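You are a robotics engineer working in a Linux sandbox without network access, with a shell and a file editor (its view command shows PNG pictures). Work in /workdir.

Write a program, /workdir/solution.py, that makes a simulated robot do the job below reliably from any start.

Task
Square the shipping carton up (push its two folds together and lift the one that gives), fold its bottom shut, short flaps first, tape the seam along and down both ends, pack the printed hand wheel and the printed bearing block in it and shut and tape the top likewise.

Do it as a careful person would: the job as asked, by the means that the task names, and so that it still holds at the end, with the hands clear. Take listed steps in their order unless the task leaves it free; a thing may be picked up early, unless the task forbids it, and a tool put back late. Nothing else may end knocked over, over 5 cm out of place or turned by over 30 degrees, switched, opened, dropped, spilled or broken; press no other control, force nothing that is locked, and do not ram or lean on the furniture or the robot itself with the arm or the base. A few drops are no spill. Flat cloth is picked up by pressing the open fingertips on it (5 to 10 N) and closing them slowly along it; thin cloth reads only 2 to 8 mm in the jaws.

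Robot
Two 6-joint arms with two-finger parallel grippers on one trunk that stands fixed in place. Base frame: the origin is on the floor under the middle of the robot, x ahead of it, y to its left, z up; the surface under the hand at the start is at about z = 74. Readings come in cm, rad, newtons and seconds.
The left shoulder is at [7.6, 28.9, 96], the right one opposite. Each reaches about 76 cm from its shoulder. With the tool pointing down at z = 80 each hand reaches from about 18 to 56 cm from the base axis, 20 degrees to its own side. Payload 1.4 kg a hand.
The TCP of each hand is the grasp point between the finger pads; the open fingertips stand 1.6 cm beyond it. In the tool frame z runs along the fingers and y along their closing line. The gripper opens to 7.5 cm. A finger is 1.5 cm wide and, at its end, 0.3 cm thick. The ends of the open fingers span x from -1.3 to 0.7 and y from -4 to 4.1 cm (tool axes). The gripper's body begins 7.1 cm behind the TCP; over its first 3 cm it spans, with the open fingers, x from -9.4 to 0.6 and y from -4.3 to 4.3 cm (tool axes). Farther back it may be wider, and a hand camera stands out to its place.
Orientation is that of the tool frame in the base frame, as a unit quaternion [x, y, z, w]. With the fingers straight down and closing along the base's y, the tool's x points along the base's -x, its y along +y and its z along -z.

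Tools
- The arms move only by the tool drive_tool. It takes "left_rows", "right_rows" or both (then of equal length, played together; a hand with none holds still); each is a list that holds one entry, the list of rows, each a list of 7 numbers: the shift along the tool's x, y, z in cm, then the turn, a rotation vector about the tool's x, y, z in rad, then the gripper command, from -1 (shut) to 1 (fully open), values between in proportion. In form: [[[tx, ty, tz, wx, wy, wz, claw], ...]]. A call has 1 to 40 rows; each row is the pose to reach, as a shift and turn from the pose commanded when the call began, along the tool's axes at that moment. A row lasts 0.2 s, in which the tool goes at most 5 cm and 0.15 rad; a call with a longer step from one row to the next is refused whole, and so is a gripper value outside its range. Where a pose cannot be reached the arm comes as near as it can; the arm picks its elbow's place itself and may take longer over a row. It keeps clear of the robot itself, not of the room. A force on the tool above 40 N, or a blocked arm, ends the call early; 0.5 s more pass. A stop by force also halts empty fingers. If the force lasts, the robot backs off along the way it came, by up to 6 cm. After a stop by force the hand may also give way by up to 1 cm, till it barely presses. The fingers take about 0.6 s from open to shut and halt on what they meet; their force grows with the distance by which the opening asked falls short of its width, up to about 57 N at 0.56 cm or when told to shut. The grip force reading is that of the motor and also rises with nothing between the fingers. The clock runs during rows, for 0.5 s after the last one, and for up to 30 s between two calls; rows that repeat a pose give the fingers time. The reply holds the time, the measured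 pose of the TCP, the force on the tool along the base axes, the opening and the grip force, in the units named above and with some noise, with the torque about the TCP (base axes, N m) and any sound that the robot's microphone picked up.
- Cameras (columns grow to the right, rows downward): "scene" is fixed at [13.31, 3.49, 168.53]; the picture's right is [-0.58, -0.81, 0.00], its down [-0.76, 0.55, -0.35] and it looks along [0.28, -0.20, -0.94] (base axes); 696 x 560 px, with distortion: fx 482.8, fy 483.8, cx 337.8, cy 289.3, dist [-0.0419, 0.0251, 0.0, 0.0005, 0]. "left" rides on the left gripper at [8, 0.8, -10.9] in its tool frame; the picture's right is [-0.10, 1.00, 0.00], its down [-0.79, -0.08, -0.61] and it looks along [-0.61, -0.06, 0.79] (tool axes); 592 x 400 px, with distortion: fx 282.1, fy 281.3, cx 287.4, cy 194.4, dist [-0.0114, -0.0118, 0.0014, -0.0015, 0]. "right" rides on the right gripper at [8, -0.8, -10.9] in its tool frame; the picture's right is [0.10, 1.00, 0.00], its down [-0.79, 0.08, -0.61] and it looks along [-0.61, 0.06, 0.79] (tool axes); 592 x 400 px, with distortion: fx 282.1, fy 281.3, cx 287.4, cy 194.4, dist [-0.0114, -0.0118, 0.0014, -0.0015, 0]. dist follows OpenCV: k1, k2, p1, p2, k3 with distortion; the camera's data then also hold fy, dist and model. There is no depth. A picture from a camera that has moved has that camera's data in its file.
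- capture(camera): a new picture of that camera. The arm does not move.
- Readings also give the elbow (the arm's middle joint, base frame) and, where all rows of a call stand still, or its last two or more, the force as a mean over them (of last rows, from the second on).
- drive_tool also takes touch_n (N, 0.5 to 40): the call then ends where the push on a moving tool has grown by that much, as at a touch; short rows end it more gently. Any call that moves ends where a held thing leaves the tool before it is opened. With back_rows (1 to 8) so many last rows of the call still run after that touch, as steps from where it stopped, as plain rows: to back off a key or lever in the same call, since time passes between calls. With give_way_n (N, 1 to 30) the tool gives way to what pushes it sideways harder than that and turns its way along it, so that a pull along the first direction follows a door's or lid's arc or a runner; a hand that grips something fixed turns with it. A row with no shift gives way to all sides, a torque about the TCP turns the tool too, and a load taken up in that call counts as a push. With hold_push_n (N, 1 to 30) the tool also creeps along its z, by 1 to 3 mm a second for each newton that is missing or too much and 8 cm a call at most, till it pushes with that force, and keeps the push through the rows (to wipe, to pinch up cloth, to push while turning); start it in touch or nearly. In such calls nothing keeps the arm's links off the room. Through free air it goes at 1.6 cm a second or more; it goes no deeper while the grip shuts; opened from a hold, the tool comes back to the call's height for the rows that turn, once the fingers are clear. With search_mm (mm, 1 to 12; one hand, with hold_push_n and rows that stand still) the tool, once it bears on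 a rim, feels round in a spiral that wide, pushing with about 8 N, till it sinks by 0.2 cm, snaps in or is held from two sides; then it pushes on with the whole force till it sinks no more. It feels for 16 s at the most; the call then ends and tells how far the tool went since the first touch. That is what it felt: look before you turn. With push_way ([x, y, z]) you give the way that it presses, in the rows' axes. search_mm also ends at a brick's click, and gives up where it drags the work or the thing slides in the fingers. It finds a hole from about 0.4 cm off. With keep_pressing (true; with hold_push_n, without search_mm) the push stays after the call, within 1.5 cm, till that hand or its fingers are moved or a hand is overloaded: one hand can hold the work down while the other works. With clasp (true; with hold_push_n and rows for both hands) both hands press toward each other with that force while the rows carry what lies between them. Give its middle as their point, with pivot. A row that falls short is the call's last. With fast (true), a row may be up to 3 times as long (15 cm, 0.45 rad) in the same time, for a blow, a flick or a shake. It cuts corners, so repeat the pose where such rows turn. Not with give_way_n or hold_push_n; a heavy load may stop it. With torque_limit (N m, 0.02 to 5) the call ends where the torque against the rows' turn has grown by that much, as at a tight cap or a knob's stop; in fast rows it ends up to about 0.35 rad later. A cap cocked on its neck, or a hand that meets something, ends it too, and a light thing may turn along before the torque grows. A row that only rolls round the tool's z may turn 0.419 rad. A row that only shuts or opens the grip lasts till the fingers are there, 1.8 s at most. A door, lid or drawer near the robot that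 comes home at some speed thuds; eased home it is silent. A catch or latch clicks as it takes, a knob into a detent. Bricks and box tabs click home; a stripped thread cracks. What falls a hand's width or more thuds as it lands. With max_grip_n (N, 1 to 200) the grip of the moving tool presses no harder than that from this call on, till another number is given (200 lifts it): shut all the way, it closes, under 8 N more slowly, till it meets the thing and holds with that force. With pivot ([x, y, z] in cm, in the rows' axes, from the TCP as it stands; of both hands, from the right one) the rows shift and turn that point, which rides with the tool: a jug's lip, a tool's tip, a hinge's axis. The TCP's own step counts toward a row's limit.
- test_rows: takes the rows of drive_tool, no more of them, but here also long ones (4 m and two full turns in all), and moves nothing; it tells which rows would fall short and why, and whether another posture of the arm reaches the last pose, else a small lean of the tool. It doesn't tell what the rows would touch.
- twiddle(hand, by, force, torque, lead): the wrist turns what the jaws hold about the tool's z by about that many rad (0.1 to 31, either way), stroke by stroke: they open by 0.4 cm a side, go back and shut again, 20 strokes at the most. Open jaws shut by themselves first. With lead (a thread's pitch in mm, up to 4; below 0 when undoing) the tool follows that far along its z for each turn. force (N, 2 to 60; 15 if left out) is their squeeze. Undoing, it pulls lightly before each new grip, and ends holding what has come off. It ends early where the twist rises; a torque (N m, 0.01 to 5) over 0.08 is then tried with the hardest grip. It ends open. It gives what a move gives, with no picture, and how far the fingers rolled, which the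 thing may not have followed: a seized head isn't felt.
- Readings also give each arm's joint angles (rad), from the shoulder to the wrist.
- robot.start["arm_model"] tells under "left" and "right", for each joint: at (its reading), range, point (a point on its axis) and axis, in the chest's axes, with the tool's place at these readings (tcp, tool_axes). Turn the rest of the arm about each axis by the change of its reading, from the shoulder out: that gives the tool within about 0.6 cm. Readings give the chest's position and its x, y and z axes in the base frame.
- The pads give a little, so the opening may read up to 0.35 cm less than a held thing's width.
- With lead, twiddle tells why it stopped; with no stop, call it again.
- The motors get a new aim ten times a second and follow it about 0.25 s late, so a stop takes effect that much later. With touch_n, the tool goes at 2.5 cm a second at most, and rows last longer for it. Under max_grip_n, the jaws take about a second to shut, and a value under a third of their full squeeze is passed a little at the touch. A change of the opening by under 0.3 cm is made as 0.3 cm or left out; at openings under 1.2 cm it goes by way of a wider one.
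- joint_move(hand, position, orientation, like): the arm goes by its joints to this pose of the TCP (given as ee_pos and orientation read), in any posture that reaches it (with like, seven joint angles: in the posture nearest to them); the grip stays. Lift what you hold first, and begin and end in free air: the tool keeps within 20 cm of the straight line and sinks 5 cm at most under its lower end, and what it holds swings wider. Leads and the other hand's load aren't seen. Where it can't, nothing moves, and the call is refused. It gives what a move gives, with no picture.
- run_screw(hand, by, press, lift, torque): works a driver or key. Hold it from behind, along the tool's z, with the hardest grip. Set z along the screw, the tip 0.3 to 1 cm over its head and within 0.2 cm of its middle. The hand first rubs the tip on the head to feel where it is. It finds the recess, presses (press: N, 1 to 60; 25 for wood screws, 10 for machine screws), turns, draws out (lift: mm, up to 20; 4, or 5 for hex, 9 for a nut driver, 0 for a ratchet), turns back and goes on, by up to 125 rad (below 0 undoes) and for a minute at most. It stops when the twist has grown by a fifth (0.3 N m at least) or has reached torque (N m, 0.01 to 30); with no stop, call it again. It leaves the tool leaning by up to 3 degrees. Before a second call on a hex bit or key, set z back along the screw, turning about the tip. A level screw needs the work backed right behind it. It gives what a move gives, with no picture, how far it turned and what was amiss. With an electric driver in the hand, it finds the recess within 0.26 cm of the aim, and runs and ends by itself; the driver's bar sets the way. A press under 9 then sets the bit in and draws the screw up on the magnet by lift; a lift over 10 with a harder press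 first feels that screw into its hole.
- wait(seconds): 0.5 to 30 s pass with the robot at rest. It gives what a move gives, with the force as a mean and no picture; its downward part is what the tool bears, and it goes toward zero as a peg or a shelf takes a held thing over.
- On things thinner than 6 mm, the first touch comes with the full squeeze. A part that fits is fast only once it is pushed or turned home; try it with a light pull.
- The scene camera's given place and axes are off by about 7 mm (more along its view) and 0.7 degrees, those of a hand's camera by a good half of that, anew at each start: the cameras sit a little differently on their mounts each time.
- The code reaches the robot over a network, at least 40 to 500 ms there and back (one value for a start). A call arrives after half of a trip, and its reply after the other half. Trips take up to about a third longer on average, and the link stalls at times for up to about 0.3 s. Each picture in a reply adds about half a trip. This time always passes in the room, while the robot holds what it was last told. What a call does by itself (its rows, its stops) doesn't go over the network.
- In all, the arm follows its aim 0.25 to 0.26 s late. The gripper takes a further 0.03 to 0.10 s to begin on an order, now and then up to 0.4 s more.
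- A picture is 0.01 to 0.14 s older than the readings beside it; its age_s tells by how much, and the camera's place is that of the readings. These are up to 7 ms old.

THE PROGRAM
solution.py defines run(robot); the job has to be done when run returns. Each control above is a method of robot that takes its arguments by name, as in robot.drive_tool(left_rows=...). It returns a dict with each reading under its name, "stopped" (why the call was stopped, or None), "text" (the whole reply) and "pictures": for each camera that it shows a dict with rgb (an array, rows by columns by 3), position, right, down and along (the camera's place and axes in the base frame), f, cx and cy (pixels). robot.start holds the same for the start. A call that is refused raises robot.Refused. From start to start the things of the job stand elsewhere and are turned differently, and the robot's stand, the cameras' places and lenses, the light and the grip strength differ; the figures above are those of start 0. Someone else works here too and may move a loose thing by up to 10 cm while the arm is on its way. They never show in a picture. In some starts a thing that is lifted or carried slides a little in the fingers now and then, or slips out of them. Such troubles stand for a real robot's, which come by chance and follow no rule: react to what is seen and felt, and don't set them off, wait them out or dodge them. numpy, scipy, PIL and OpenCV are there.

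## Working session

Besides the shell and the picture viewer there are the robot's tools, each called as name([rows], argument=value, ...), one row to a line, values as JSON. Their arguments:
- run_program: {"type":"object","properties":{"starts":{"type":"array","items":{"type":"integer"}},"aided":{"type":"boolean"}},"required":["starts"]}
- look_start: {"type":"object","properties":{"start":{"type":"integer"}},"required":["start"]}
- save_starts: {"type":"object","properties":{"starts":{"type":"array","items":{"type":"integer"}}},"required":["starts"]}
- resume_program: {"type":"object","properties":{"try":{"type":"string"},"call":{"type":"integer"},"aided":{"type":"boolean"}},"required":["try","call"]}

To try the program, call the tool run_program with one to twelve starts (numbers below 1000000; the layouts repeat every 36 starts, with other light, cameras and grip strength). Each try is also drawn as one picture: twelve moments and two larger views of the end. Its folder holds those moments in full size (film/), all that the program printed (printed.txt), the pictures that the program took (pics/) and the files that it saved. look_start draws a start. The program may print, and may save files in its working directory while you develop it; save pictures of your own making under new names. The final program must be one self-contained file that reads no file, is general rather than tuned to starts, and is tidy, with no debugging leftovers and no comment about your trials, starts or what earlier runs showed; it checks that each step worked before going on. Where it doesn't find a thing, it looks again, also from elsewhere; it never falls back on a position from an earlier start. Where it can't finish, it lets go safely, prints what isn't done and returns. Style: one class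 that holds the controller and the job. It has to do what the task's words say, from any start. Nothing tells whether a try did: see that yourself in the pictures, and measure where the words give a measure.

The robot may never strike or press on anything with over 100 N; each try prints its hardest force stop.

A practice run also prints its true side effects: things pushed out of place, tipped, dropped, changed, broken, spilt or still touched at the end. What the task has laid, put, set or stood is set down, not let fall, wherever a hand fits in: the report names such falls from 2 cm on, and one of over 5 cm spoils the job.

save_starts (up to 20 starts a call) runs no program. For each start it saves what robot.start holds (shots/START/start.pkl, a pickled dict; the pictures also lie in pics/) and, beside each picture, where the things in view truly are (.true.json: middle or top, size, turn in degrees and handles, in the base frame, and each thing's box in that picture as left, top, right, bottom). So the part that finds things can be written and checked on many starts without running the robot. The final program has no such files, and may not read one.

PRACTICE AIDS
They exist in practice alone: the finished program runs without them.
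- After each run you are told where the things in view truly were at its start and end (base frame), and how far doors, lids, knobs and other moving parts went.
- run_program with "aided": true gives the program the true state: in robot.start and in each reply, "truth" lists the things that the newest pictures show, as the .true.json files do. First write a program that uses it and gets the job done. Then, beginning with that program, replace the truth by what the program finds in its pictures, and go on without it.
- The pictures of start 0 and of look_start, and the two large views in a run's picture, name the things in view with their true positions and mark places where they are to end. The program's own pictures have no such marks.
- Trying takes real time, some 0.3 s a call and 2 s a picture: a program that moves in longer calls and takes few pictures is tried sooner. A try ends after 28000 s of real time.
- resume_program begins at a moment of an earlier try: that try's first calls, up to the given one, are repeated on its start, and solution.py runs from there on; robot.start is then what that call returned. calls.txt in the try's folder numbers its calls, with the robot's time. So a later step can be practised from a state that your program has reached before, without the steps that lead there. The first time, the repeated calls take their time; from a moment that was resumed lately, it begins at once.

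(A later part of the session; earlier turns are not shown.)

View /tmp/a.png

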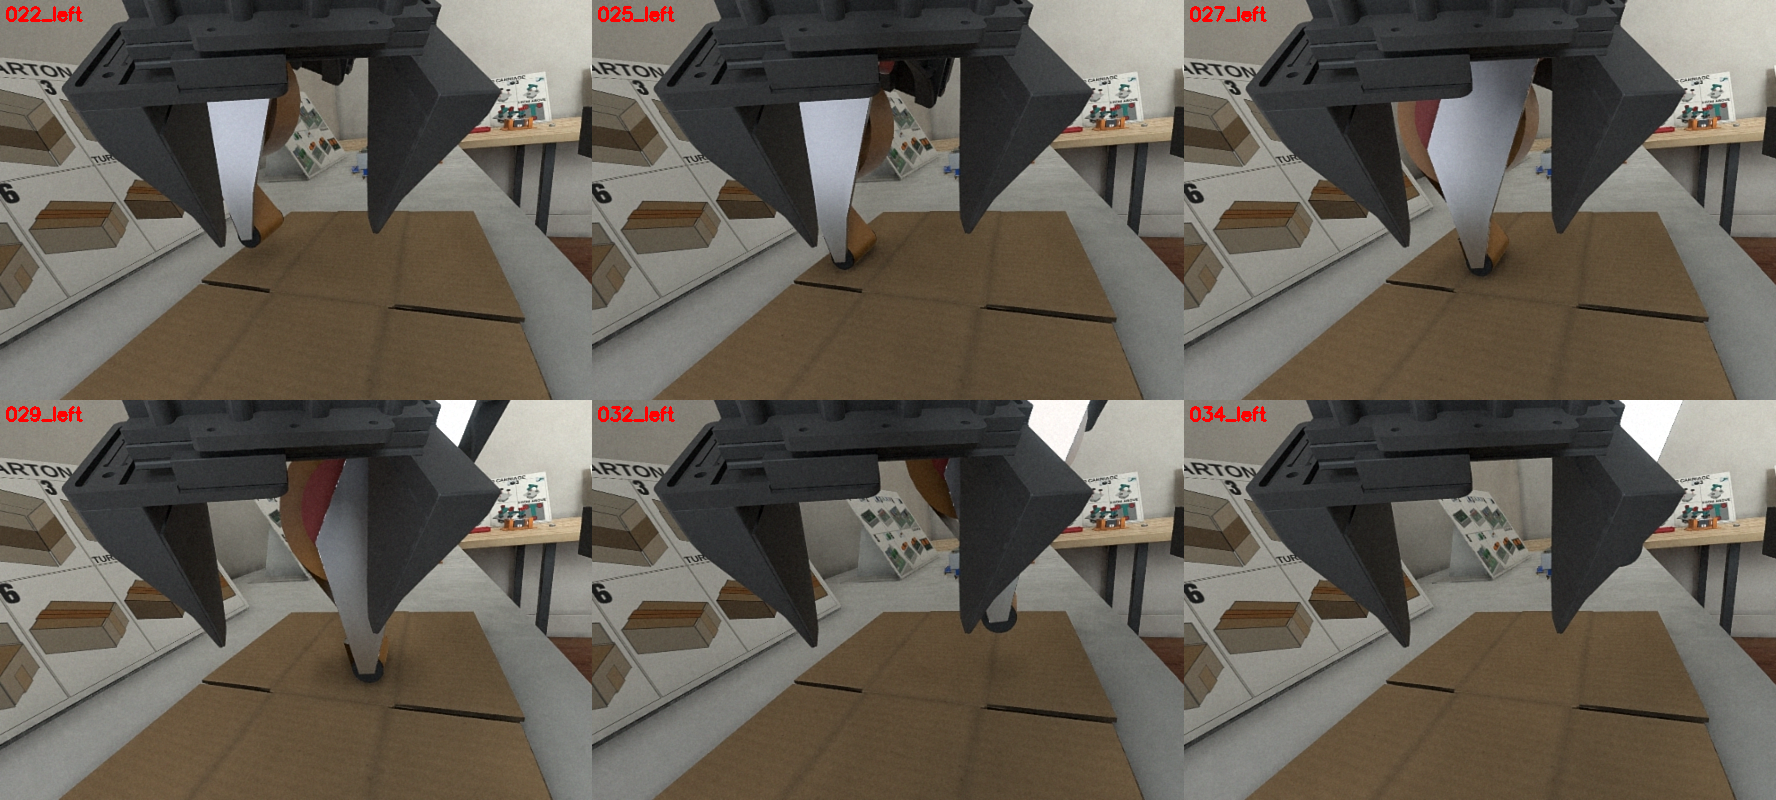

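```bash
cd /workdir; ls; ls dev; cat dev/base.py; cat dev/mk.sh; cat dev/last.py
```

```text
__pycache__
dev
pics
runs
shots
solution.py
start0
base.py
e1.py
e2.py
e2b.py
e2c.py
e2d.py
e3.py
e3b.py
last.py
mk.sh
mont.py
import numpy as np, cv2, pickle
from scipy.spatial.transform import Rotation as Rot
np.set_printoptions(precision=2, suppress=True, linewidth=160)
HANDS = ("left", "right")
SIDE = {"left": 1.0, "right": -1.0}
LO = np.array([-2.583, -1.536, 0.035, -1.536, 0.035, -2.059])
HI = np.array([3.019, 2.059, 3.054, 1.536, 3.107, 2.059])
def V(*a): return np.array(a, float)
def unit(v):
    v = np.asarray(v, float); return v / np.linalg.norm(v)
def rot(axis, deg): return Rot.from_rotvec(unit(axis) * np.radians(deg)).as_matrix()
def Rz(d): return rot((0, 0, 1), d)
def Ry(d): return rot((0, 1, 0), d)
def Rx(d): return rot((1, 0, 0), d)
def frame(z, x=None, y=None):
    z = unit(z)
    if x is not None:
        x = np.asarray(x, float); x = unit(x - z * (x @ z)); y = np.cross(z, x)
    else:
        y = np.asarray(y, float); y = unit(y - z * (y @ z)); x = np.cross(y, z)
    return np.column_stack([x, y, z])
DOWN = frame((0, 0, -1), x=(-1, 0, 0))
def ik(hand, p, R):
    """joint angles and margin (rad) to the limits; negative when out of reach"""
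    M = np.diag([1, -SIDE[hand], 1.0])
    p = M @ p; R = M @ R @ np.diag([1, -SIDE[hand], 1.0])
    w = p - 4.4 * R[:, 0] - 16.63 * R[:, 2] - V(6, -30, 96)
    q1 = np.arctan2(w[1], w[0])
    A = Rz(-np.degrees(q1)) @ R
    z = A[:, 2]
    q5 = np.pi / 2 - np.arcsin(np.clip(z[1], -1, 1))
    best = None
    th0 = np.arctan2(-z[2], z[0])
    th = th0 if th0 > -np.pi / 2 else th0 + 2 * np.pi
    B = (Ry(np.degrees(th)) @ Rz(90 - np.degrees(q5))).T @ A
    q6 = np.arctan2(B[2, 1], B[1, 1])
    r = np.hypot(w[0], w[1]) - 2.0 - 7.4 * np.cos(th); h = w[2] + 7.4 * np.sin(th)
    a, b = 26.4, np.hypot(24.5, 6.0); d = np.hypot(r, h)
    c = (d * d - a * a - b * b) / (2 * a * b)
    bend = np.arccos(np.clip(c, -1, 1))
    q2 = np.arctan2(r, h) - np.arctan2(b * np.sin(bend), a + b * np.cos(bend))
    q3 = bend + np.arctan2(6.0, 24.5)
    q4 = th - q2 - (q3 - np.pi / 2)
    q = V(q1, q2, q3, q4, q5, q6)
    m = min((q - LO).min(), (HI - q).min(), (a + b - d) / 10)
    return q, m
def fk(hand, q):
    s = -SIDE[hand]; M = np.diag([1, s, 1.0]); D = np.degrees(q)
    R = Rz(D[0]); pts = [V(6, -30, 96)]; p = pts[0] + R @ V(2, 0, 0); pts.append(p)
    R = R @ Ry(D[1]); p = p + R @ V(0, 0, 26.4); pts.append(p)
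    R = R @ Ry(D[2] - 90); p = p + R @ V(24.5, 0, 6); pts.append(p)
    R = R @ Ry(D[3]); p = p + R @ V(7.4, 0, 0); pts.append(p)
    R = R @ Rz(90 - D[4]) @ Rx(D[5]) @ np.array([[0, 0, 1], [0, 1, 0], [-1, 0, 0.]])
    p = p + R @ V(4.4, 0, 16.63)
    return M @ p, M @ R @ M, np.array(pts) @ M
def camR(hand):
    s = SIDE[hand]
    return frame((-0.61, -0.06 * s, 0.79), x=(-0.10 * s, 1, 0)), V(8, 0.8 * s, -10.9)
def look_pose(hand, eye, target, right):
    Rc, pc = camR(hand)
    R = frame(np.asarray(target, float) - eye, x=right) @ Rc.T
    return np.asarray(eye, float) - R @ pc, R

class Base:
    def __init__(self, robot):
        self.robot = robot
        self.now = robot.start
        self.aim = {h: self.pose(h) for h in HANDS}
        self.claw = {h: self.now[h + "_width"] / 3.75 - 1 for h in HANDS}
        self.claw = {h: -1.0 if self.now[h + "_grasp_force"] > 5 else float(np.clip(c, -1, 1)) for h, c in self.claw.items()}
        self.n = 0; self.parts = False
    def pose(self, h):
        return np.array(self.now[h + "_ee_pos"], float), Rot.from_quat(self.now[h + "_orientation"]).as_matrix()
    def force(self, h): return np.array(self.now[h + "_wrist_force"], float)
    def joints(self, h): return np.delete(np.array(self.now[h + "_joint angles"], float), 2)
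    def log(self, tag="", hands=HANDS):
        s = f"[{self.n}] {tag} t={self.now['time_s']} {'STOP '+self.now['stopped'][:110] if self.now['stopped'] else ''}"
        for h in hands:
            p, R = self.pose(h); pa, Ra = self.aim[h]
            s += f"\n    {h[0]} p={p} e={p-pa} er={np.degrees(Rot.from_matrix(R@Ra.T).as_rotvec()).round(1)} F={self.force(h)} w={self.now[h+'_width']} g={self.now[h+'_grasp_force']}"
            open("stiff.txt","a").write(" ".join(map(str,[h,int(bool(self.now["stopped"])),*ik(h,pa,Ra)[0],*self.joints(h),*self.force(h),*self.now[h+"_ft_torque"]]))+"\n")
        extra = [l for l in self.now["text"].split("\n") if l and l != self.now["stopped"] and not l.startswith(("left_", "right_", "time_s", "chest", "pictures")) and "joints allow" not in l]
        print(s, *extra)
        if "truth" in self.now: self.tell(self.now["truth"])
    def path(self, ways, speed=3.0, turn=0.12, hold=0, tag="", **opt):
        """ways: {hand: [(p,R,claw)...]} equal length; straight lines between the poses"""
        cur = {h: (*self.aim[h], self.claw[h]) for h in ways}
        rows = {h: [] for h in ways}
        for k in range(len(next(iter(ways.values())))):
            nxt = {h: tuple(c if w is None else w for w, c in zip((list(ways[h][k]) + [None] * 3)[:3], cur[h])) for h in ways}
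            dr = {h: Rot.from_matrix(cur[h][1].T @ nxt[h][1]).as_rotvec() for h in ways}
            n = int(max(1, *[np.ceil(max(np.linalg.norm(nxt[h][0] - cur[h][0]) / speed, np.linalg.norm(dr[h]) / turn)) for h in ways]))
            for h in ways:
                for i in range(1, n + 1):
                    f = i / n
                    rows[h].append((cur[h][0] + f * (nxt[h][0] - cur[h][0]), cur[h][1] @ Rot.from_rotvec(f * dr[h]).as_matrix(), cur[h][2] + f * (nxt[h][2] - cur[h][2])))
            cur = nxt
        for h in ways: rows[h] += [rows[h][-1]] * hold
        return self.play(rows, tag, **opt)
    def play(self, rows, tag="", **opt):
        for h in rows:
            m = min(ik(h, p, R)[1] for p, R, c in rows[h])
            if m < 0: print("!! out of reach", h, tag, round(m, 3))
        total = len(next(iter(rows.values())))
        for a in range(0, total, 40):
            arg = {}
            for h in rows:
                p0, R0 = self.aim[h]
                arg[h + "_rows"] = [[[*map(float, R0.T @ (p - p0)), *map(float, Rot.from_matrix(R0.T @ R).as_rotvec()), float(c)] for p, R, c in rows[h][a:a + 40]]]
            self.now = self.robot.drive_tool(**arg, **opt); self.n += 1
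            for h in rows:
                p, R, c = rows[h][a:a + 40][-1]
                self.aim[h] = (p, R); self.claw[h] = c
            self.log(tag, rows)
            if self.now["stopped"] or "out of reach" in self.now["text"]:
                for h in rows: self.aim[h] = self.pose(h)
                return False
        return True
    def swing(self, goals, hold=1, tag="", speed=4.0, **opt):
        """goals: {hand: (p,R,claw)}; by the joints"""
        qs = {h: (np.clip(ik(h, *self.aim[h])[0], LO + .02, HI - .02), ik(h, g[0], g[1])[0]) for h, g in goals.items()}
        for h, g in goals.items():
            if ik(h, g[0], g[1])[1] < 0: print("!! swing goal out of reach", h, ik(h, g[0], g[1]))
        for n in range(1, 200):
            rows = {}; ok = True
            for h, (a, b) in qs.items():
                b = np.clip(b, LO + .02, HI - .02)
                c = self.claw[h] if len(goals[h]) < 3 or goals[h][2] is None else goals[h][2]
                rows[h] = [(*fk(h, a + (b - a) * i / n)[:2], c) for i in range(1, n + 1)]
                prev = self.aim[h]
                for r in rows[h]:
                    if np.linalg.norm(r[0] - prev[0]) > speed or Rot.from_matrix(prev[1].T @ r[1]).magnitude() > 0.14: ok = False; break
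                    prev = r
            if ok: break
        for h in rows: rows[h] += [rows[h][-1]] * hold
        return self.play(rows, tag, **opt)
    def go(self, h, p=None, R=None, claw=None, **kw):
        return self.path({h: [(None if p is None else np.asarray(p, float), R, claw)]}, **kw)
    def jm(self, h, p, R):
        q, m = ik(h, p, R)
        print("jm", h, p, q, round(m, 2))
        self.now = self.robot.joint_move(hand=h, position=list(map(float, p)), orientation=list(map(float, Rot.from_matrix(R).as_quat()))); self.n += 1
        self.aim[h] = (np.asarray(p, float), R); self.log("jm")
    def shot(self, cam):
        r = self.robot.capture(camera=cam); self.n += 1
        self.now = {**self.now, **r}
        print(f"[{self.n}] shot {cam}")
        return r["pictures"][cam]
    def tell(self, truth):
        things = truth["things"] if isinstance(truth, dict) else truth
        self.truth = {t["name"]: t for t in things}
        s = []
        for t in things:
            n = t["name"].replace("shipping carton", "C")
            if "now" in t: s.append("".join(w[0] for w in n[2:].split()) .replace("w","W").replace("bf","_b").replace("tf","_t")+f"={t['now']:.0f}")
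            elif "centre" in t and (n == "C" or "gun" in n or "printed" in n and self.parts): s.append(f"{n}@{t['centre']} y{t.get('yaw')} t{t.get('tilt')}")
        print("      truth:", " ".join(sorted(s,key=lambda x:(x[0]!="C","@" in x, x[1:3]))))
TIP = V(-0.3, 0, 1.6)
def at(tip, R, claw=None, off=TIP): return (np.asarray(tip, float) - R @ off, R, claw)
def jac(h, q):
    p0, R0, _ = fk(h, q); J = np.zeros((6, 6))
    for i in range(6):
        d = q.copy(); d[i] += 1e-5; p, R, _ = fk(h, d)
        J[:3, i] = (p - p0) / 1e-3; J[3:, i] = Rot.from_matrix(R @ R0.T).as_rotvec() / 1e-5
    return J
STIFF = V(370, 400, 400, 11, 11, 11)
def lean(h, pose, F, T=(0, 0, 0)):
    """the command that makes the tool push with F at this pose"""
    q = ik(h, pose[0], pose[1])[0]
    dq = jac(h, q).T @ np.r_[F, T] / STIFF
    return (*fk(h, q + dq)[:2], *pose[2:])
def project(pic, P):
    d = np.asarray(P, float) - pic["position"]
    z = d @ pic["along"]; x = d @ pic["right"] / z; y = d @ pic["down"] / z
    k1, k2, p1, p2, k3 = pic["dist"]; r = x * x + y * y; g = 1 + r * (k1 + r * (k2 + r * k3))
    return np.stack([pic["cx"] + pic["f"] * (x * g + 2 * p1 * x * y + p2 * (r + 2 * x * x)), pic["cy"] + pic["fy"] * (y * g + p1 * (r + 2 * y * y) + 2 * p2 * x * y)], -1)
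def rectify(pic, o, ex, ey, nx, ny, res=0.1):
    i, j = np.meshgrid(np.arange(nx), np.arange(ny))
    uv = project(pic, o + i[..., None] * res * ex + j[..., None] * res * ey).astype(np.float32)
    return cv2.remap(pic["rgb"], uv[..., 0], uv[..., 1], cv2.INTER_CUBIC)
def loadpic(f):
    import json
    p = {k: (np.array(v) if isinstance(v, list) else v) for k, v in json.load(open(f[:-4] + ".json")).items()}
    p["rgb"] = cv2.imread(f)[:, :, ::-1].copy(); return p
ROLLER = V(14.15, -5.05, 0)
def grip_frame(phi): return Ry(-phi) @ DOWN
def gun_R(az, delta): return Rz(az) @ Ry(delta) @ Rx(90)
def gun_tool(roller, G, grip, phi): return (np.asarray(roller, float) + G @ (grip - ROLLER), G @ grip_frame(phi))
def gun_cmd(roller, G, grip, phi, F=(0, 0, 0)):
    p, R = gun_tool(roller, G, grip, phi); W = V(0, 0, 4.3); F = np.asarray(F, float)
    T = np.cross(G @ (V(1.5, 0, 0) - grip) / 100, W) + np.cross(G @ (ROLLER - grip) / 100, F)
    return lean("right", (p, R), W + F, T)
def roller_of(pose, grip, phi):
    G = pose[1] @ grip_frame(phi).T
    return pose[0] + G @ (ROLLER - grip)
#!/bin/bash
cd /workdir; cat dev/base.py "$@" > solution.py; python3 -m py_compile solution.py
import sys, cv2, numpy as np, os, glob
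# usage: last.py n cols scale [gain] [run] : montage of the last n pictures of the newest run
n, cols, sc = int(sys.argv[1]), int(sys.argv[2]), float(sys.argv[3])
g = float(sys.argv[4]) if len(sys.argv) > 4 else 1
run = sys.argv[5] if len(sys.argv) > 5 else sorted(glob.glob('/workdir/runs/*_start*'), key=lambda f: int(os.path.basename(f).split('_')[0]))[-1]
fs = [f for f in sorted(glob.glob(run + '/pics/*.png')) if '/000_' not in f][-n:]
ims = []
for f in fs:
    im = np.clip(cv2.imread(f) * g, 0, 255).astype(np.uint8)
    if 'scene' in f: im = cv2.resize(im, (497, 400), interpolation=cv2.INTER_AREA) if len({('scene' in x) for x in fs}) > 1 else im
    else: im = im[::-1, ::-1]
    im = cv2.resize(im, None, fx=sc, fy=sc, interpolation=cv2.INTER_CUBIC if sc > 1 else cv2.INTER_AREA)
    cv2.putText(im, os.path.basename(f)[:-4], (5, 20), 0, 0.6, (0, 0, 255), 2); ims.append(im)
H = max(i.shape[0] for i in ims); W = max(i.shape[1] for i in ims)
ims = [cv2.copyMakeBorder(i, 0, H - i.shape[0], 0, W - i.shape[1], 0) for i in ims]
while len(ims) % cols: ims.append(np.zeros_like(ims[0]))
cv2.imwrite('/tmp/a.png', np.vstack([np.hstack(ims[i:i + cols]) for i in range(0, len(ims), cols)]))
print(run, [os.path.basename(f) for f in fs])
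```

```bash
cd /workdir; ls runs; cat dev/e2d.py; cat dev/e3.py; cat dev/e3b.py
```

```text
002_start1
004_start2
005_start2
006_start27
007_start27
008_start27
009_start27
010_start27
011_start27
012_start27
013_start27
def run(robot):
    b = Base(robot)
    RL = Rx(-35) @ Ry(-15) @ DOWN; RR = Rx(35) @ Ry(-15) @ DOWN
    pl = V(42.7,5.7,76.2); 
    b.aim["left"] = lean("left",(pl,RL),V(0,-1.3,0))[:2]
    def pr(a, r=15.3): return V(42.3,-16.5-r*np.cos(np.radians(a)),75.9+r*np.sin(np.radians(a)))
    b.aim["right"] = (b.pose("right")[0]-V(0.27,-0.56,-0.2), RR)
    tl = pl+RL@TIP
    RL2 = Rx(-55) @ Ry(-15) @ DOWN
    b.path({"left":[at(tl+V(0,0,.1),RL2)]})
    def step(a, F, r=15.3):
        f = unit(V(0,5.7,76.2)-pr(a)*V(0,1,1))*F
        b.path({"right":[lean("right",(pr(a,r),RR,-1),f)]}, speed=1, hold=2, tag=f"a={a}")
    for a,F,r in [(80,2,15),(90,2,14.5),(100,2,14),(110,2,14),(120,2,14),(130,2,14)]: step(a,F,r)
    b.shot("scene")
    b.path({"right":[(pr(a,14),RR) for a in (120,110,100,90)]+[(pr(80,16),RR),(pr(70,19),RR),(pr(60,23),RR)]}, speed=1, hold=3)
    b.go("left", b.aim["left"][0]+V(0,5,5))
    b.shot("scene")
def run(robot):
    b = Base(robot)
    b.swing({"left": (V(30,30,96), DOWN), "right": (V(32,-46,92), DOWN)})
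    c, G0 = V(46.6,-44.1,76.9), Rz(10)
    phi = 30; grip = V(-6,-1.85,-0.5)
    R = G0 @ grip_frame(phi); p = c + G0 @ grip
    b.swing({"right": (p - R[:,2]*8, R, 0.6)})
    b.shot("right")
    b.go("right", p, speed=1.5, hold=2)
    b.shot("right")
    b.go("right", claw=-1, hold=5)
    b.shot("right")
    b.go("right", p+V(0,0,14), speed=1.5, hold=3)
    b.shot("right")
    T = gun_tool(V(48,-16,86), gun_R(0,50), grip, phi)
    print(ik("right",*T))
    b.swing({"right": T}, hold=3, speed=2.5)
    b.shot("right"); b.shot("scene")
    e = look_pose("left", V(36,8,92), V(48,-16,80), V(1,0.5,0)); print(ik("left",*e))
    b.swing({"left": e}, hold=2)
    b.shot("left")
def run(robot):
    b = Base(robot)
    phi = 30; grip = V(-6,-1.85,-0.5)
    b.aim["right"] = gun_tool(V(48,-16,86), gun_R(0,50), grip, phi)
    e = look_pose("left", V(36,8,88), V(47,-14,81), V(1,0.5,0)); print(ik("left",*e))
    b.swing({"left": e}, hold=2)
    def g(x,z,d,F=(0,0,0),**kw):
        b.path({"right":[gun_cmd(V(x,-15,z),gun_R(0,d),grip,phi,F)]},**{"hold":2,"speed":1,**kw}); print("   roller",roller_of(b.pose("right"),grip,phi))
    g(52,79,60); b.shot("left")
    g(52,76.4,60,(0,0,-5)); b.shot("left")
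    g(47,76.4,60,(-1,0,-5)); b.shot("left")
    g(41,76.4,60,(-1,0,-5)); b.shot("left")
    g(38,81,60); b.shot("left")
    g(36,86,60); b.shot("left")
```

View /workdir/start0/pics/000_scene.png

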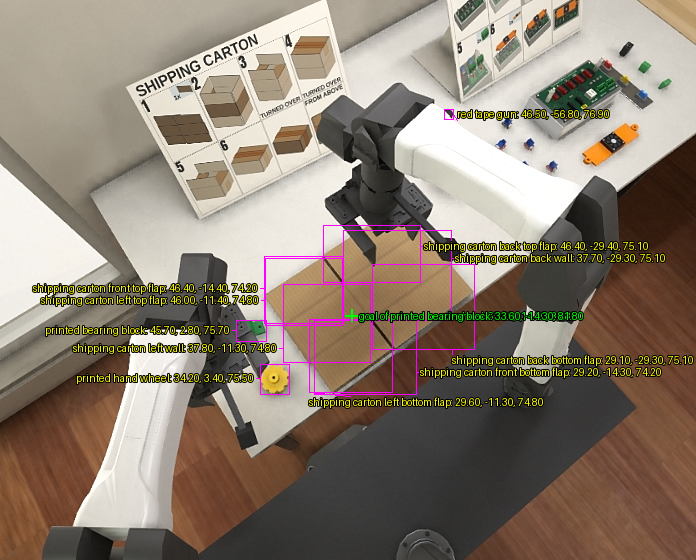

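```bash
cd /workdir; cat shots/27/pics/000_scene.true.json | python3 -m json.tool --compact | cut -c1-6000; ls runs/010_start27 runs/010_start27/*; cat runs/010_start27/calls.txt | cut -c1-200; ls runs/013_start27/*
```

```text
{"time_s":0.0,"things":[{"name":"shipping carton","centre":[43.2,-5.5,74.2],"size":[21.0,9.6,0.4],"yaw":-90.0,"tilt":0,"foot_top_z":[74.0,74.3]},{"name":"printed hand wheel","centre":[33.0,9.2,75.5],"size":[5.1,5.1,3.0],"yaw":38.0,"tilt":0,"foot_top_z":[74.0,77.0],"box":[289,356,317,384]},{"name":"shipping carton inside","top":[39.0,-5.5,81.8],"size":[19.8,13.8],"yaw":-90.0},{"name":"printed bearing block","centre":[57.3,16.7,75.7],"size":[7.2,2.8,3.4],"yaw":49.0,"tilt":0,"foot_top_z":[74.0,77.4],"box":[202,272,239,294]},{"name":"shipping carton back bottom flap","centre":[34.6,-20.5,75.1],"handles":[[31.6,-23.9,75.1]],"moves":"turns","axis":[0.0,-1.0,0.0],"pivot":[38.4,-20.5,75.1],"now":0.0,"shut_open":[90.0,0.0],"box":[378,265,484,338]},{"name":"shipping carton front bottom flap","centre":[34.6,-5.5,74.2],"handles":[[31.6,-2.1,74.2]],"moves":"turns","axis":[0.0,1.0,0.0],"pivot":[38.4,-5.5,74.2],"now":0.0,"shut_open":[90.0,0.0],"box":[328,307,418,371]},{"name":"shipping carton left bottom flap","centre":[35.0,-2.5,74.8],"handles":[[32.0,-4.9,74.9]],"moves":"turns","axis":[0.0,-1.0,0.03],"pivot":[38.8,-2.5,74.8],"now":0.0,"shut_open":[90.0,0.0],"box":[311,305,392,369]},{"name":"shipping carton back wall","centre":[43.2,-20.5,75.1],"moves":"turns","axis":[-1.0,0.0,0.0],"pivot":[43.2,-31.0,74.9],"now":178.0,"shut_open":[90.0,0.0],"box":[355,256,467,307]},{"name":"shipping carton left wall","centre":[43.2,-2.5,74.8],"moves":"turns","axis":[-1.0,0.0,0.0],"pivot":[43.2,-10.0,74.9],"now":2.0,"shut_open":[90.0,0.0],"box":[291,268,376,337]},{"name":"shipping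 carton back top flap","centre":[51.8,-20.5,75.1],"handles":[[54.8,-20.5,75.1]],"moves":"turns","axis":[0.0,1.0,0.0],"pivot":[48.0,-20.5,75.1],"now":0.0,"shut_open":[90.0,0.0],"box":[341,217,399,266]},{"name":"shipping carton front top flap","centre":[51.8,-5.5,74.2],"handles":[[54.8,-5.5,74.2]],"moves":"turns","axis":[0.0,-1.0,0.0],"pivot":[48.0,-5.5,74.2],"now":0.0,"shut_open":[90.0,0.0],"box":[276,238,356,297]},{"name":"shipping carton left top flap","centre":[51.4,-2.5,74.8],"handles":[[54.4,-2.5,74.8]],"moves":"turns","axis":[0.0,1.0,-0.03],"pivot":[47.6,-2.5,74.8],"now":0.0,"shut_open":[90.0,0.0],"box":[277,239,355,299]},{"name":"red tape gun","centre":[46.6,-44.1,76.9],"size":[30.7,12.5,5.8],"yaw":10.0,"tilt":0,"foot_top_z":[74.0,79.8],"handles":[[37.7,-47.4,76.9]],"box":[465,134,546,231]}]}
runs/010_start27/calls.txt
runs/010_start27/film.png
runs/010_start27/printed.txt
runs/010_start27/solution.py
runs/010_start27/stiff.txt

runs/010_start27:
calls.txt
film
film.png
pics
printed.txt
solution.py
stiff.txt

runs/010_start27/film:
00_21s.png
01_27s.png
02_27s.png
03_33s.png
04_40s.png
05_40s.png
06_43s.png
07_43s.png
08_50s.png
09_51s.png
10_51s.png
11_51s.png

runs/010_start27/pics:
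039_scene.json
039_scene.png
043_scene.json
043_scene.png
1 3.2 s drive_tool
2 3.3 s capture
3 6.5 s drive_tool
4 8.1 s drive_tool
5 10.1 s drive_tool
6 11.9 s drive_tool
7 13.6 s drive_tool
8 13.7 s capture
9 13.8 s capture
10 15.9 s drive_tool
11 17.7 s drive_tool
12 19.5 s drive_tool
13 21.1 s drive_tool
14 22.7 s drive_tool
15 24.1 s drive_tool
16 25.6 s drive_tool
17 27.2 s drive_tool
18 28.8 s drive_tool
19 30.6 s drive_tool
20 32.2 s drive_tool
21 33.4 s drive_tool
22 35.0 s drive_tool
23 36.6 s drive_tool
24 38.1 s drive_tool
25 39.7 s drive_tool
26 41.3 s drive_tool
27 42.9 s drive_tool
28 43.0 s capture
29 49.6 s drive_tool
30 50.8 s drive_tool
31 50.9 s capture
runs/013_start27/calls.txt
runs/013_start27/film.png
runs/013_start27/printed.txt
runs/013_start27/solution.py
runs/013_start27/stiff.txt

runs/013_start27/film:
00_20s.png
01_20s.png
02_26s.png
03_26s.png
04_26s.png
05_26s.png
06_34s.png
07_34s.png
08_34s.png
09_34s.png
10_36s.png
11_36s.png

runs/013_start27/pics:
019_left.json
019_left.png
022_left.json
022_left.png
025_left.json
025_left.png
027_left.json
027_left.png
029_left.json
029_left.png
032_left.json
032_left.png
034_left.json
034_left.png
```

View /workdir/runs/010_start27/film.png

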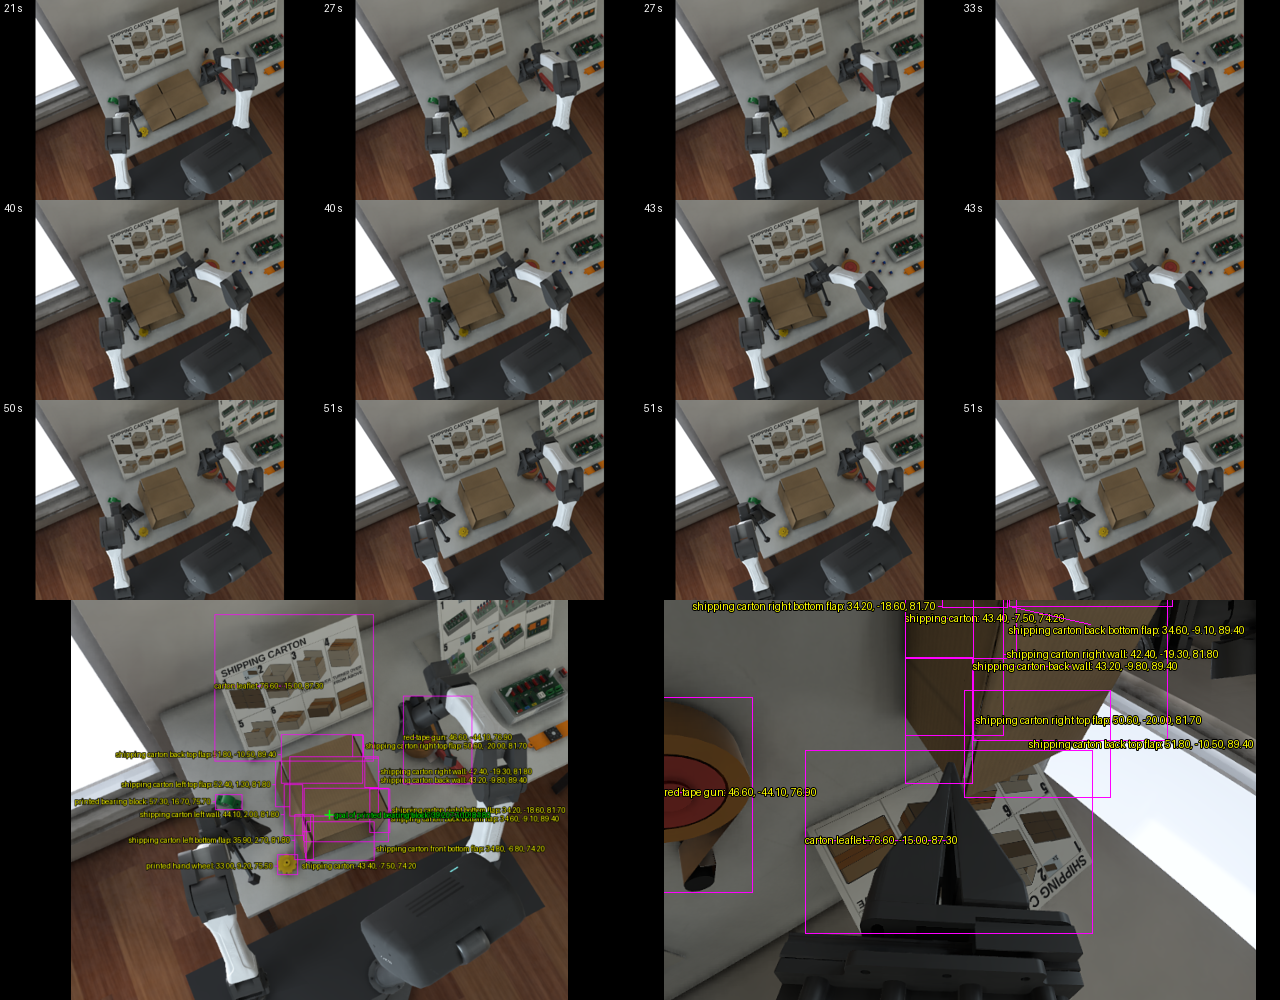

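View /workdir/runs/013_start27/film.png

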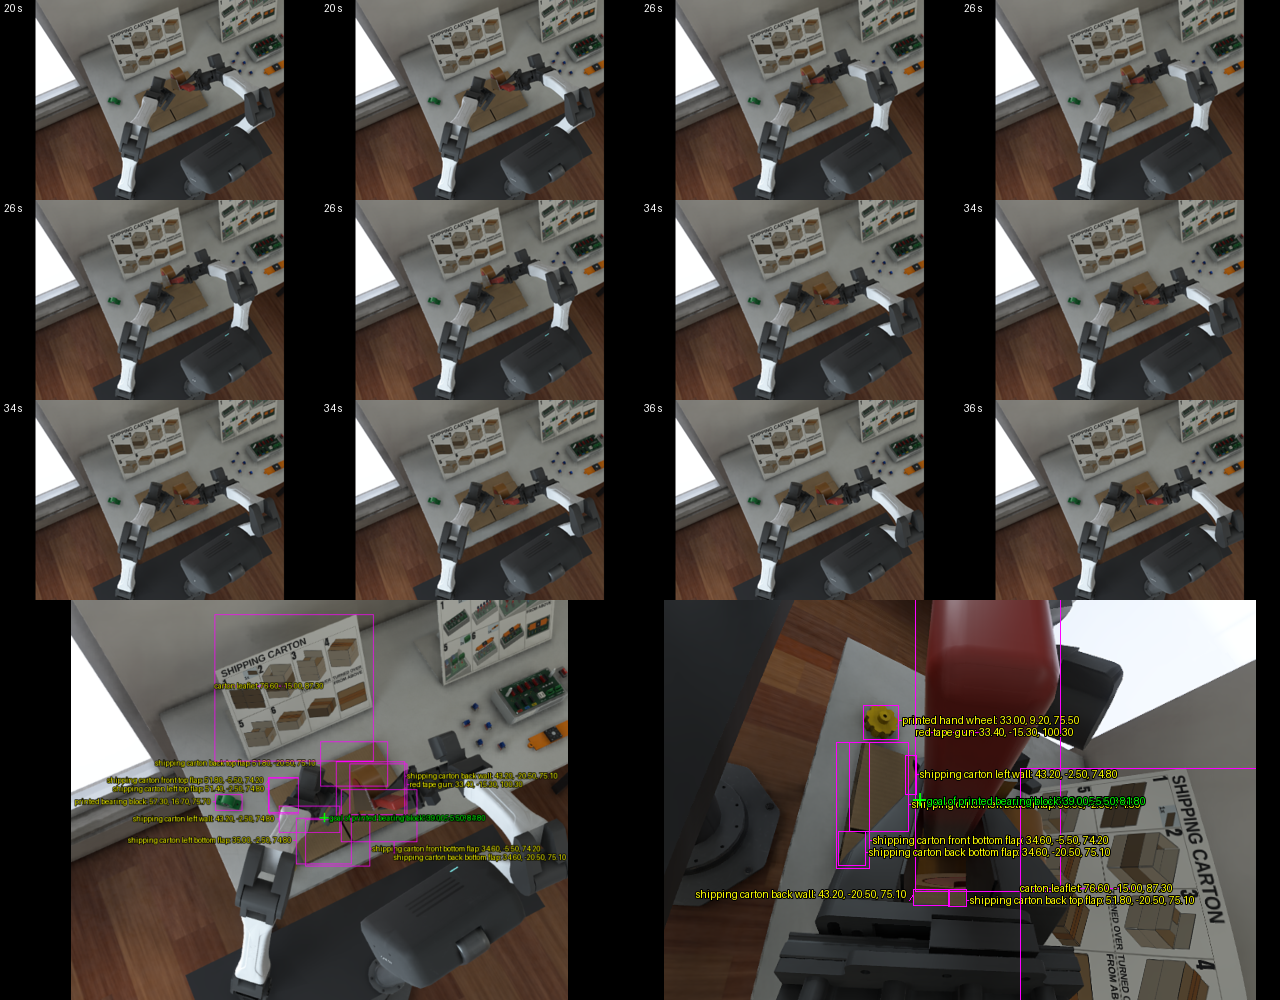

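```bash
cd /workdir; python3 dev/last.py 7 3 0.9 1.2; ls pics; cat runs/013_start27/printed.txt; cat runs/010_start27/printed.txt | tail -20
```

```text
/workdir/runs/013_start27 ['019_left.png', '022_left.png', '025_left.png', '027_left.png', '029_left.png', '032_left.png', '034_left.png']
(array([ 0.69,  0.6 ,  1.69,  0.26,  1.33, -0.24]), np.float64(1.2793231053790701))
[1]  t=21.6 
    l p=[41.81 -3.49 83.67] e=[ 0.04  0.08 -0.31] er=[ 0.1 -0.2 -0.2] F=[ 1.9 -2.3 -1.1] w=7.5 g=0.1
      truth: lW=2 bW=178 l_b=0 f_b=0 b_b=0 l_t=0 f_t=0 b_t=0 red tape gun@[42.6, -16.9, 98.1] y-6.0 t87
[2]  t=24.4 
    r p=[ 44.64 -14.4   98.2 ] e=[-0.04 -0.11 -1.13] er=[-2.4  2.7 -1.6] F=[-2.9  0.6 -4.1] w=2.18 g=58.1
      truth: lW=2 bW=178 l_b=0 f_b=0 b_b=0 l_t=0 f_t=0 b_t=0 red tape gun@[49.4, -15.5, 93.4] y-1.0 t89
   roller [ 52.18 -14.79  79.24]
[3] shot left
[4]  t=26.5 
    r p=[ 44.67 -14.39  95.86] e=[0.05 0.15 0.67] er=[ 1.1 -1.7  0.7] F=[-0.8 -0.7  4.5] w=2.18 g=58.1
      truth: lW=2 bW=178 l_b=-0 f_b=0 b_b=-0 l_t=0 f_t=0 b_t=0 red tape gun@[49.4, -15.4, 91.3] y0.0 t90
   roller [ 52.06 -14.6   76.84]
[5] shot left
[6]  t=28.8 
    r p=[ 39.55 -14.33  95.8 ] e=[0.25 0.16 0.65] er=[ 1.1 -4.6  1.4] F=[0.  0.2 3.2] w=2.18 g=58.1
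      truth: lW=2 bW=178 l_b=-0 f_b=0 b_b=-0 l_t=0 f_t=0 b_t=0 red tape gun@[44.3, -15.1, 91.3] y2.0 t90
   roller [ 47.15 -14.3   76.86]
[7] shot left
[8]  t=31.1 
    r p=[ 33.53 -14.4   95.86] e=[0.23 0.09 0.7 ] er=[ 0.9 -4.   1.4] F=[ 2.4 -0.4  3.2] w=2.18 g=58.0
      truth: lW=2 bW=178 l_b=-0 f_b=0 b_b=-0 l_t=0 f_t=0 b_t=0 red tape gun@[38.3, -15.1, 91.3] y2.0 t90
   roller [ 40.94 -14.45  76.84]
[9] shot left
[10]  t=33.5 
    r p=[ 30.72 -14.48 100.27] e=[ 0.04 -0.19 -0.97] er=[-2.5  2.9 -1.9] F=[ 2.4 -0.5 -4.2] w=2.18 g=58.5
      truth: lW=2 bW=178 l_b=-0 f_b=0 b_b=-0 l_t=0 f_t=0 b_t=0 red tape gun@[35.4, -15.4, 95.5] y-1.0 t89
   roller [ 38.14 -14.93  81.26]
[11] shot left
[12]  t=35.8 
    r p=[ 28.73 -14.47 105.07] e=[ 0.08 -0.18 -1.17] er=[-2.4  3.  -1.6] F=[ 0.2  0.1 -5.4] w=2.18 g=57.9
      truth: lW=2 bW=178 l_b=-0 f_b=0 b_b=-0 l_t=0 f_t=0 b_t=0 red tape gun@[33.4, -15.3, 100.3] y-1.0 t89
   roller [ 36.13 -14.87  86.05]
[13] shot left
[4] a=100 t=38.1 
    r p=[ 42.43 -13.81  90.63] e=[0.24 0.09 0.91] er=[3.4 0.7 0. ] F=[-0.2 -0.8  4.1] w=0.0 g=44.6
      truth: C@[43.8, -5.9, 74.3] y-93.0 t1 lW=104 rW=104 bW=76 l_b=0 r_b=-0 f_b=-0 b_b=0 l_t=0 b_t=0 f_t=0 red tape gun@[46.6, -44.1, 76.9] y10.0 t0
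[5] a=110 t=39.7 
    r p=[ 42.42 -11.36  89.99] e=[0.22 0.2  0.92] er=[3.6 0.6 0.2] F=[ 0.  -0.6  4.5] w=0.0 g=44.8
      truth: C@[43.8, -5.9, 74.3] y-93.0 t1 lW=114 rW=114 bW=66 l_b=0 r_b=-0 f_b=-0 b_b=0 l_t=0 b_t=0 f_t=0 red tape gun@[46.6, -44.1, 76.9] y10.0 t0
[6] a=120 t=41.3 
    r p=[42.48 -9.51 88.73] e=[ 0.28 -0.14  0.71] er=[ 2.4  0.8 -0.2] F=[-1.  -3.1  2. ] w=0.0 g=44.3
      truth: C@[43.7, -7.0, 74.7] y-94.0 t3 lW=127 rW=127 bW=53 l_b=0 r_b=-0 b_b=0 f_b=0 l_t=0 b_t=0 f_t=0 red tape gun@[46.6, -44.1, 76.9] y10.0 t0
[7] a=130 t=42.9 
    r p=[42.28 -8.38 87.6 ] e=[ 0.08 -1.    0.99] er=[ 1.   1.5 -0.6] F=[ -4.2 -16.7  16.7] w=0.0 g=44.5
      truth: C@[43.3, -7.5, 75.0] y-95.0 t5 lW=135 rW=135 bW=45 l_b=0 r_b=-0 b_b=0 f_b=0 l_t=0 b_t=0 f_t=0 red tape gun@[46.6, -44.1, 76.9] y10.0 t0
[8] shot scene
[9]  t=49.6 
    r p=[ 42.59 -28.35  95.62] e=[ 0.29 -0.35 -0.2 ] er=[ 1.8  1.2 -0.3] F=[-2.3  0.4 -0.8] w=0.0 g=44.2
      truth: C@[43.4, -7.5, 74.2] y-95.0 t0 lW=81 rW=81 bW=99 l_b=0 f_b=0 r_b=-0 b_b=0 l_t=0 f_t=0 r_t=-0 b_t=0 red tape gun@[46.6, -44.1, 76.9] y10.0 t0
[10]  t=50.8 
    l p=[42.56 11.19 80.81] e=[-0.14  0.13 -0.13] er=[0.  0.5 0.2] F=[ 2.  -0.6 -1.3] w=0.0 g=44.4
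      truth: C@[43.4, -7.5, 74.2] y-95.0 t0 lW=81 rW=81 bW=99 l_b=0 r_b=-0 f_b=0 b_b=0 l_t=0 r_t=-0 b_t=0 f_t=0 red tape gun@[46.6, -44.1, 76.9] y10.0 t0
[11] shot scene
```

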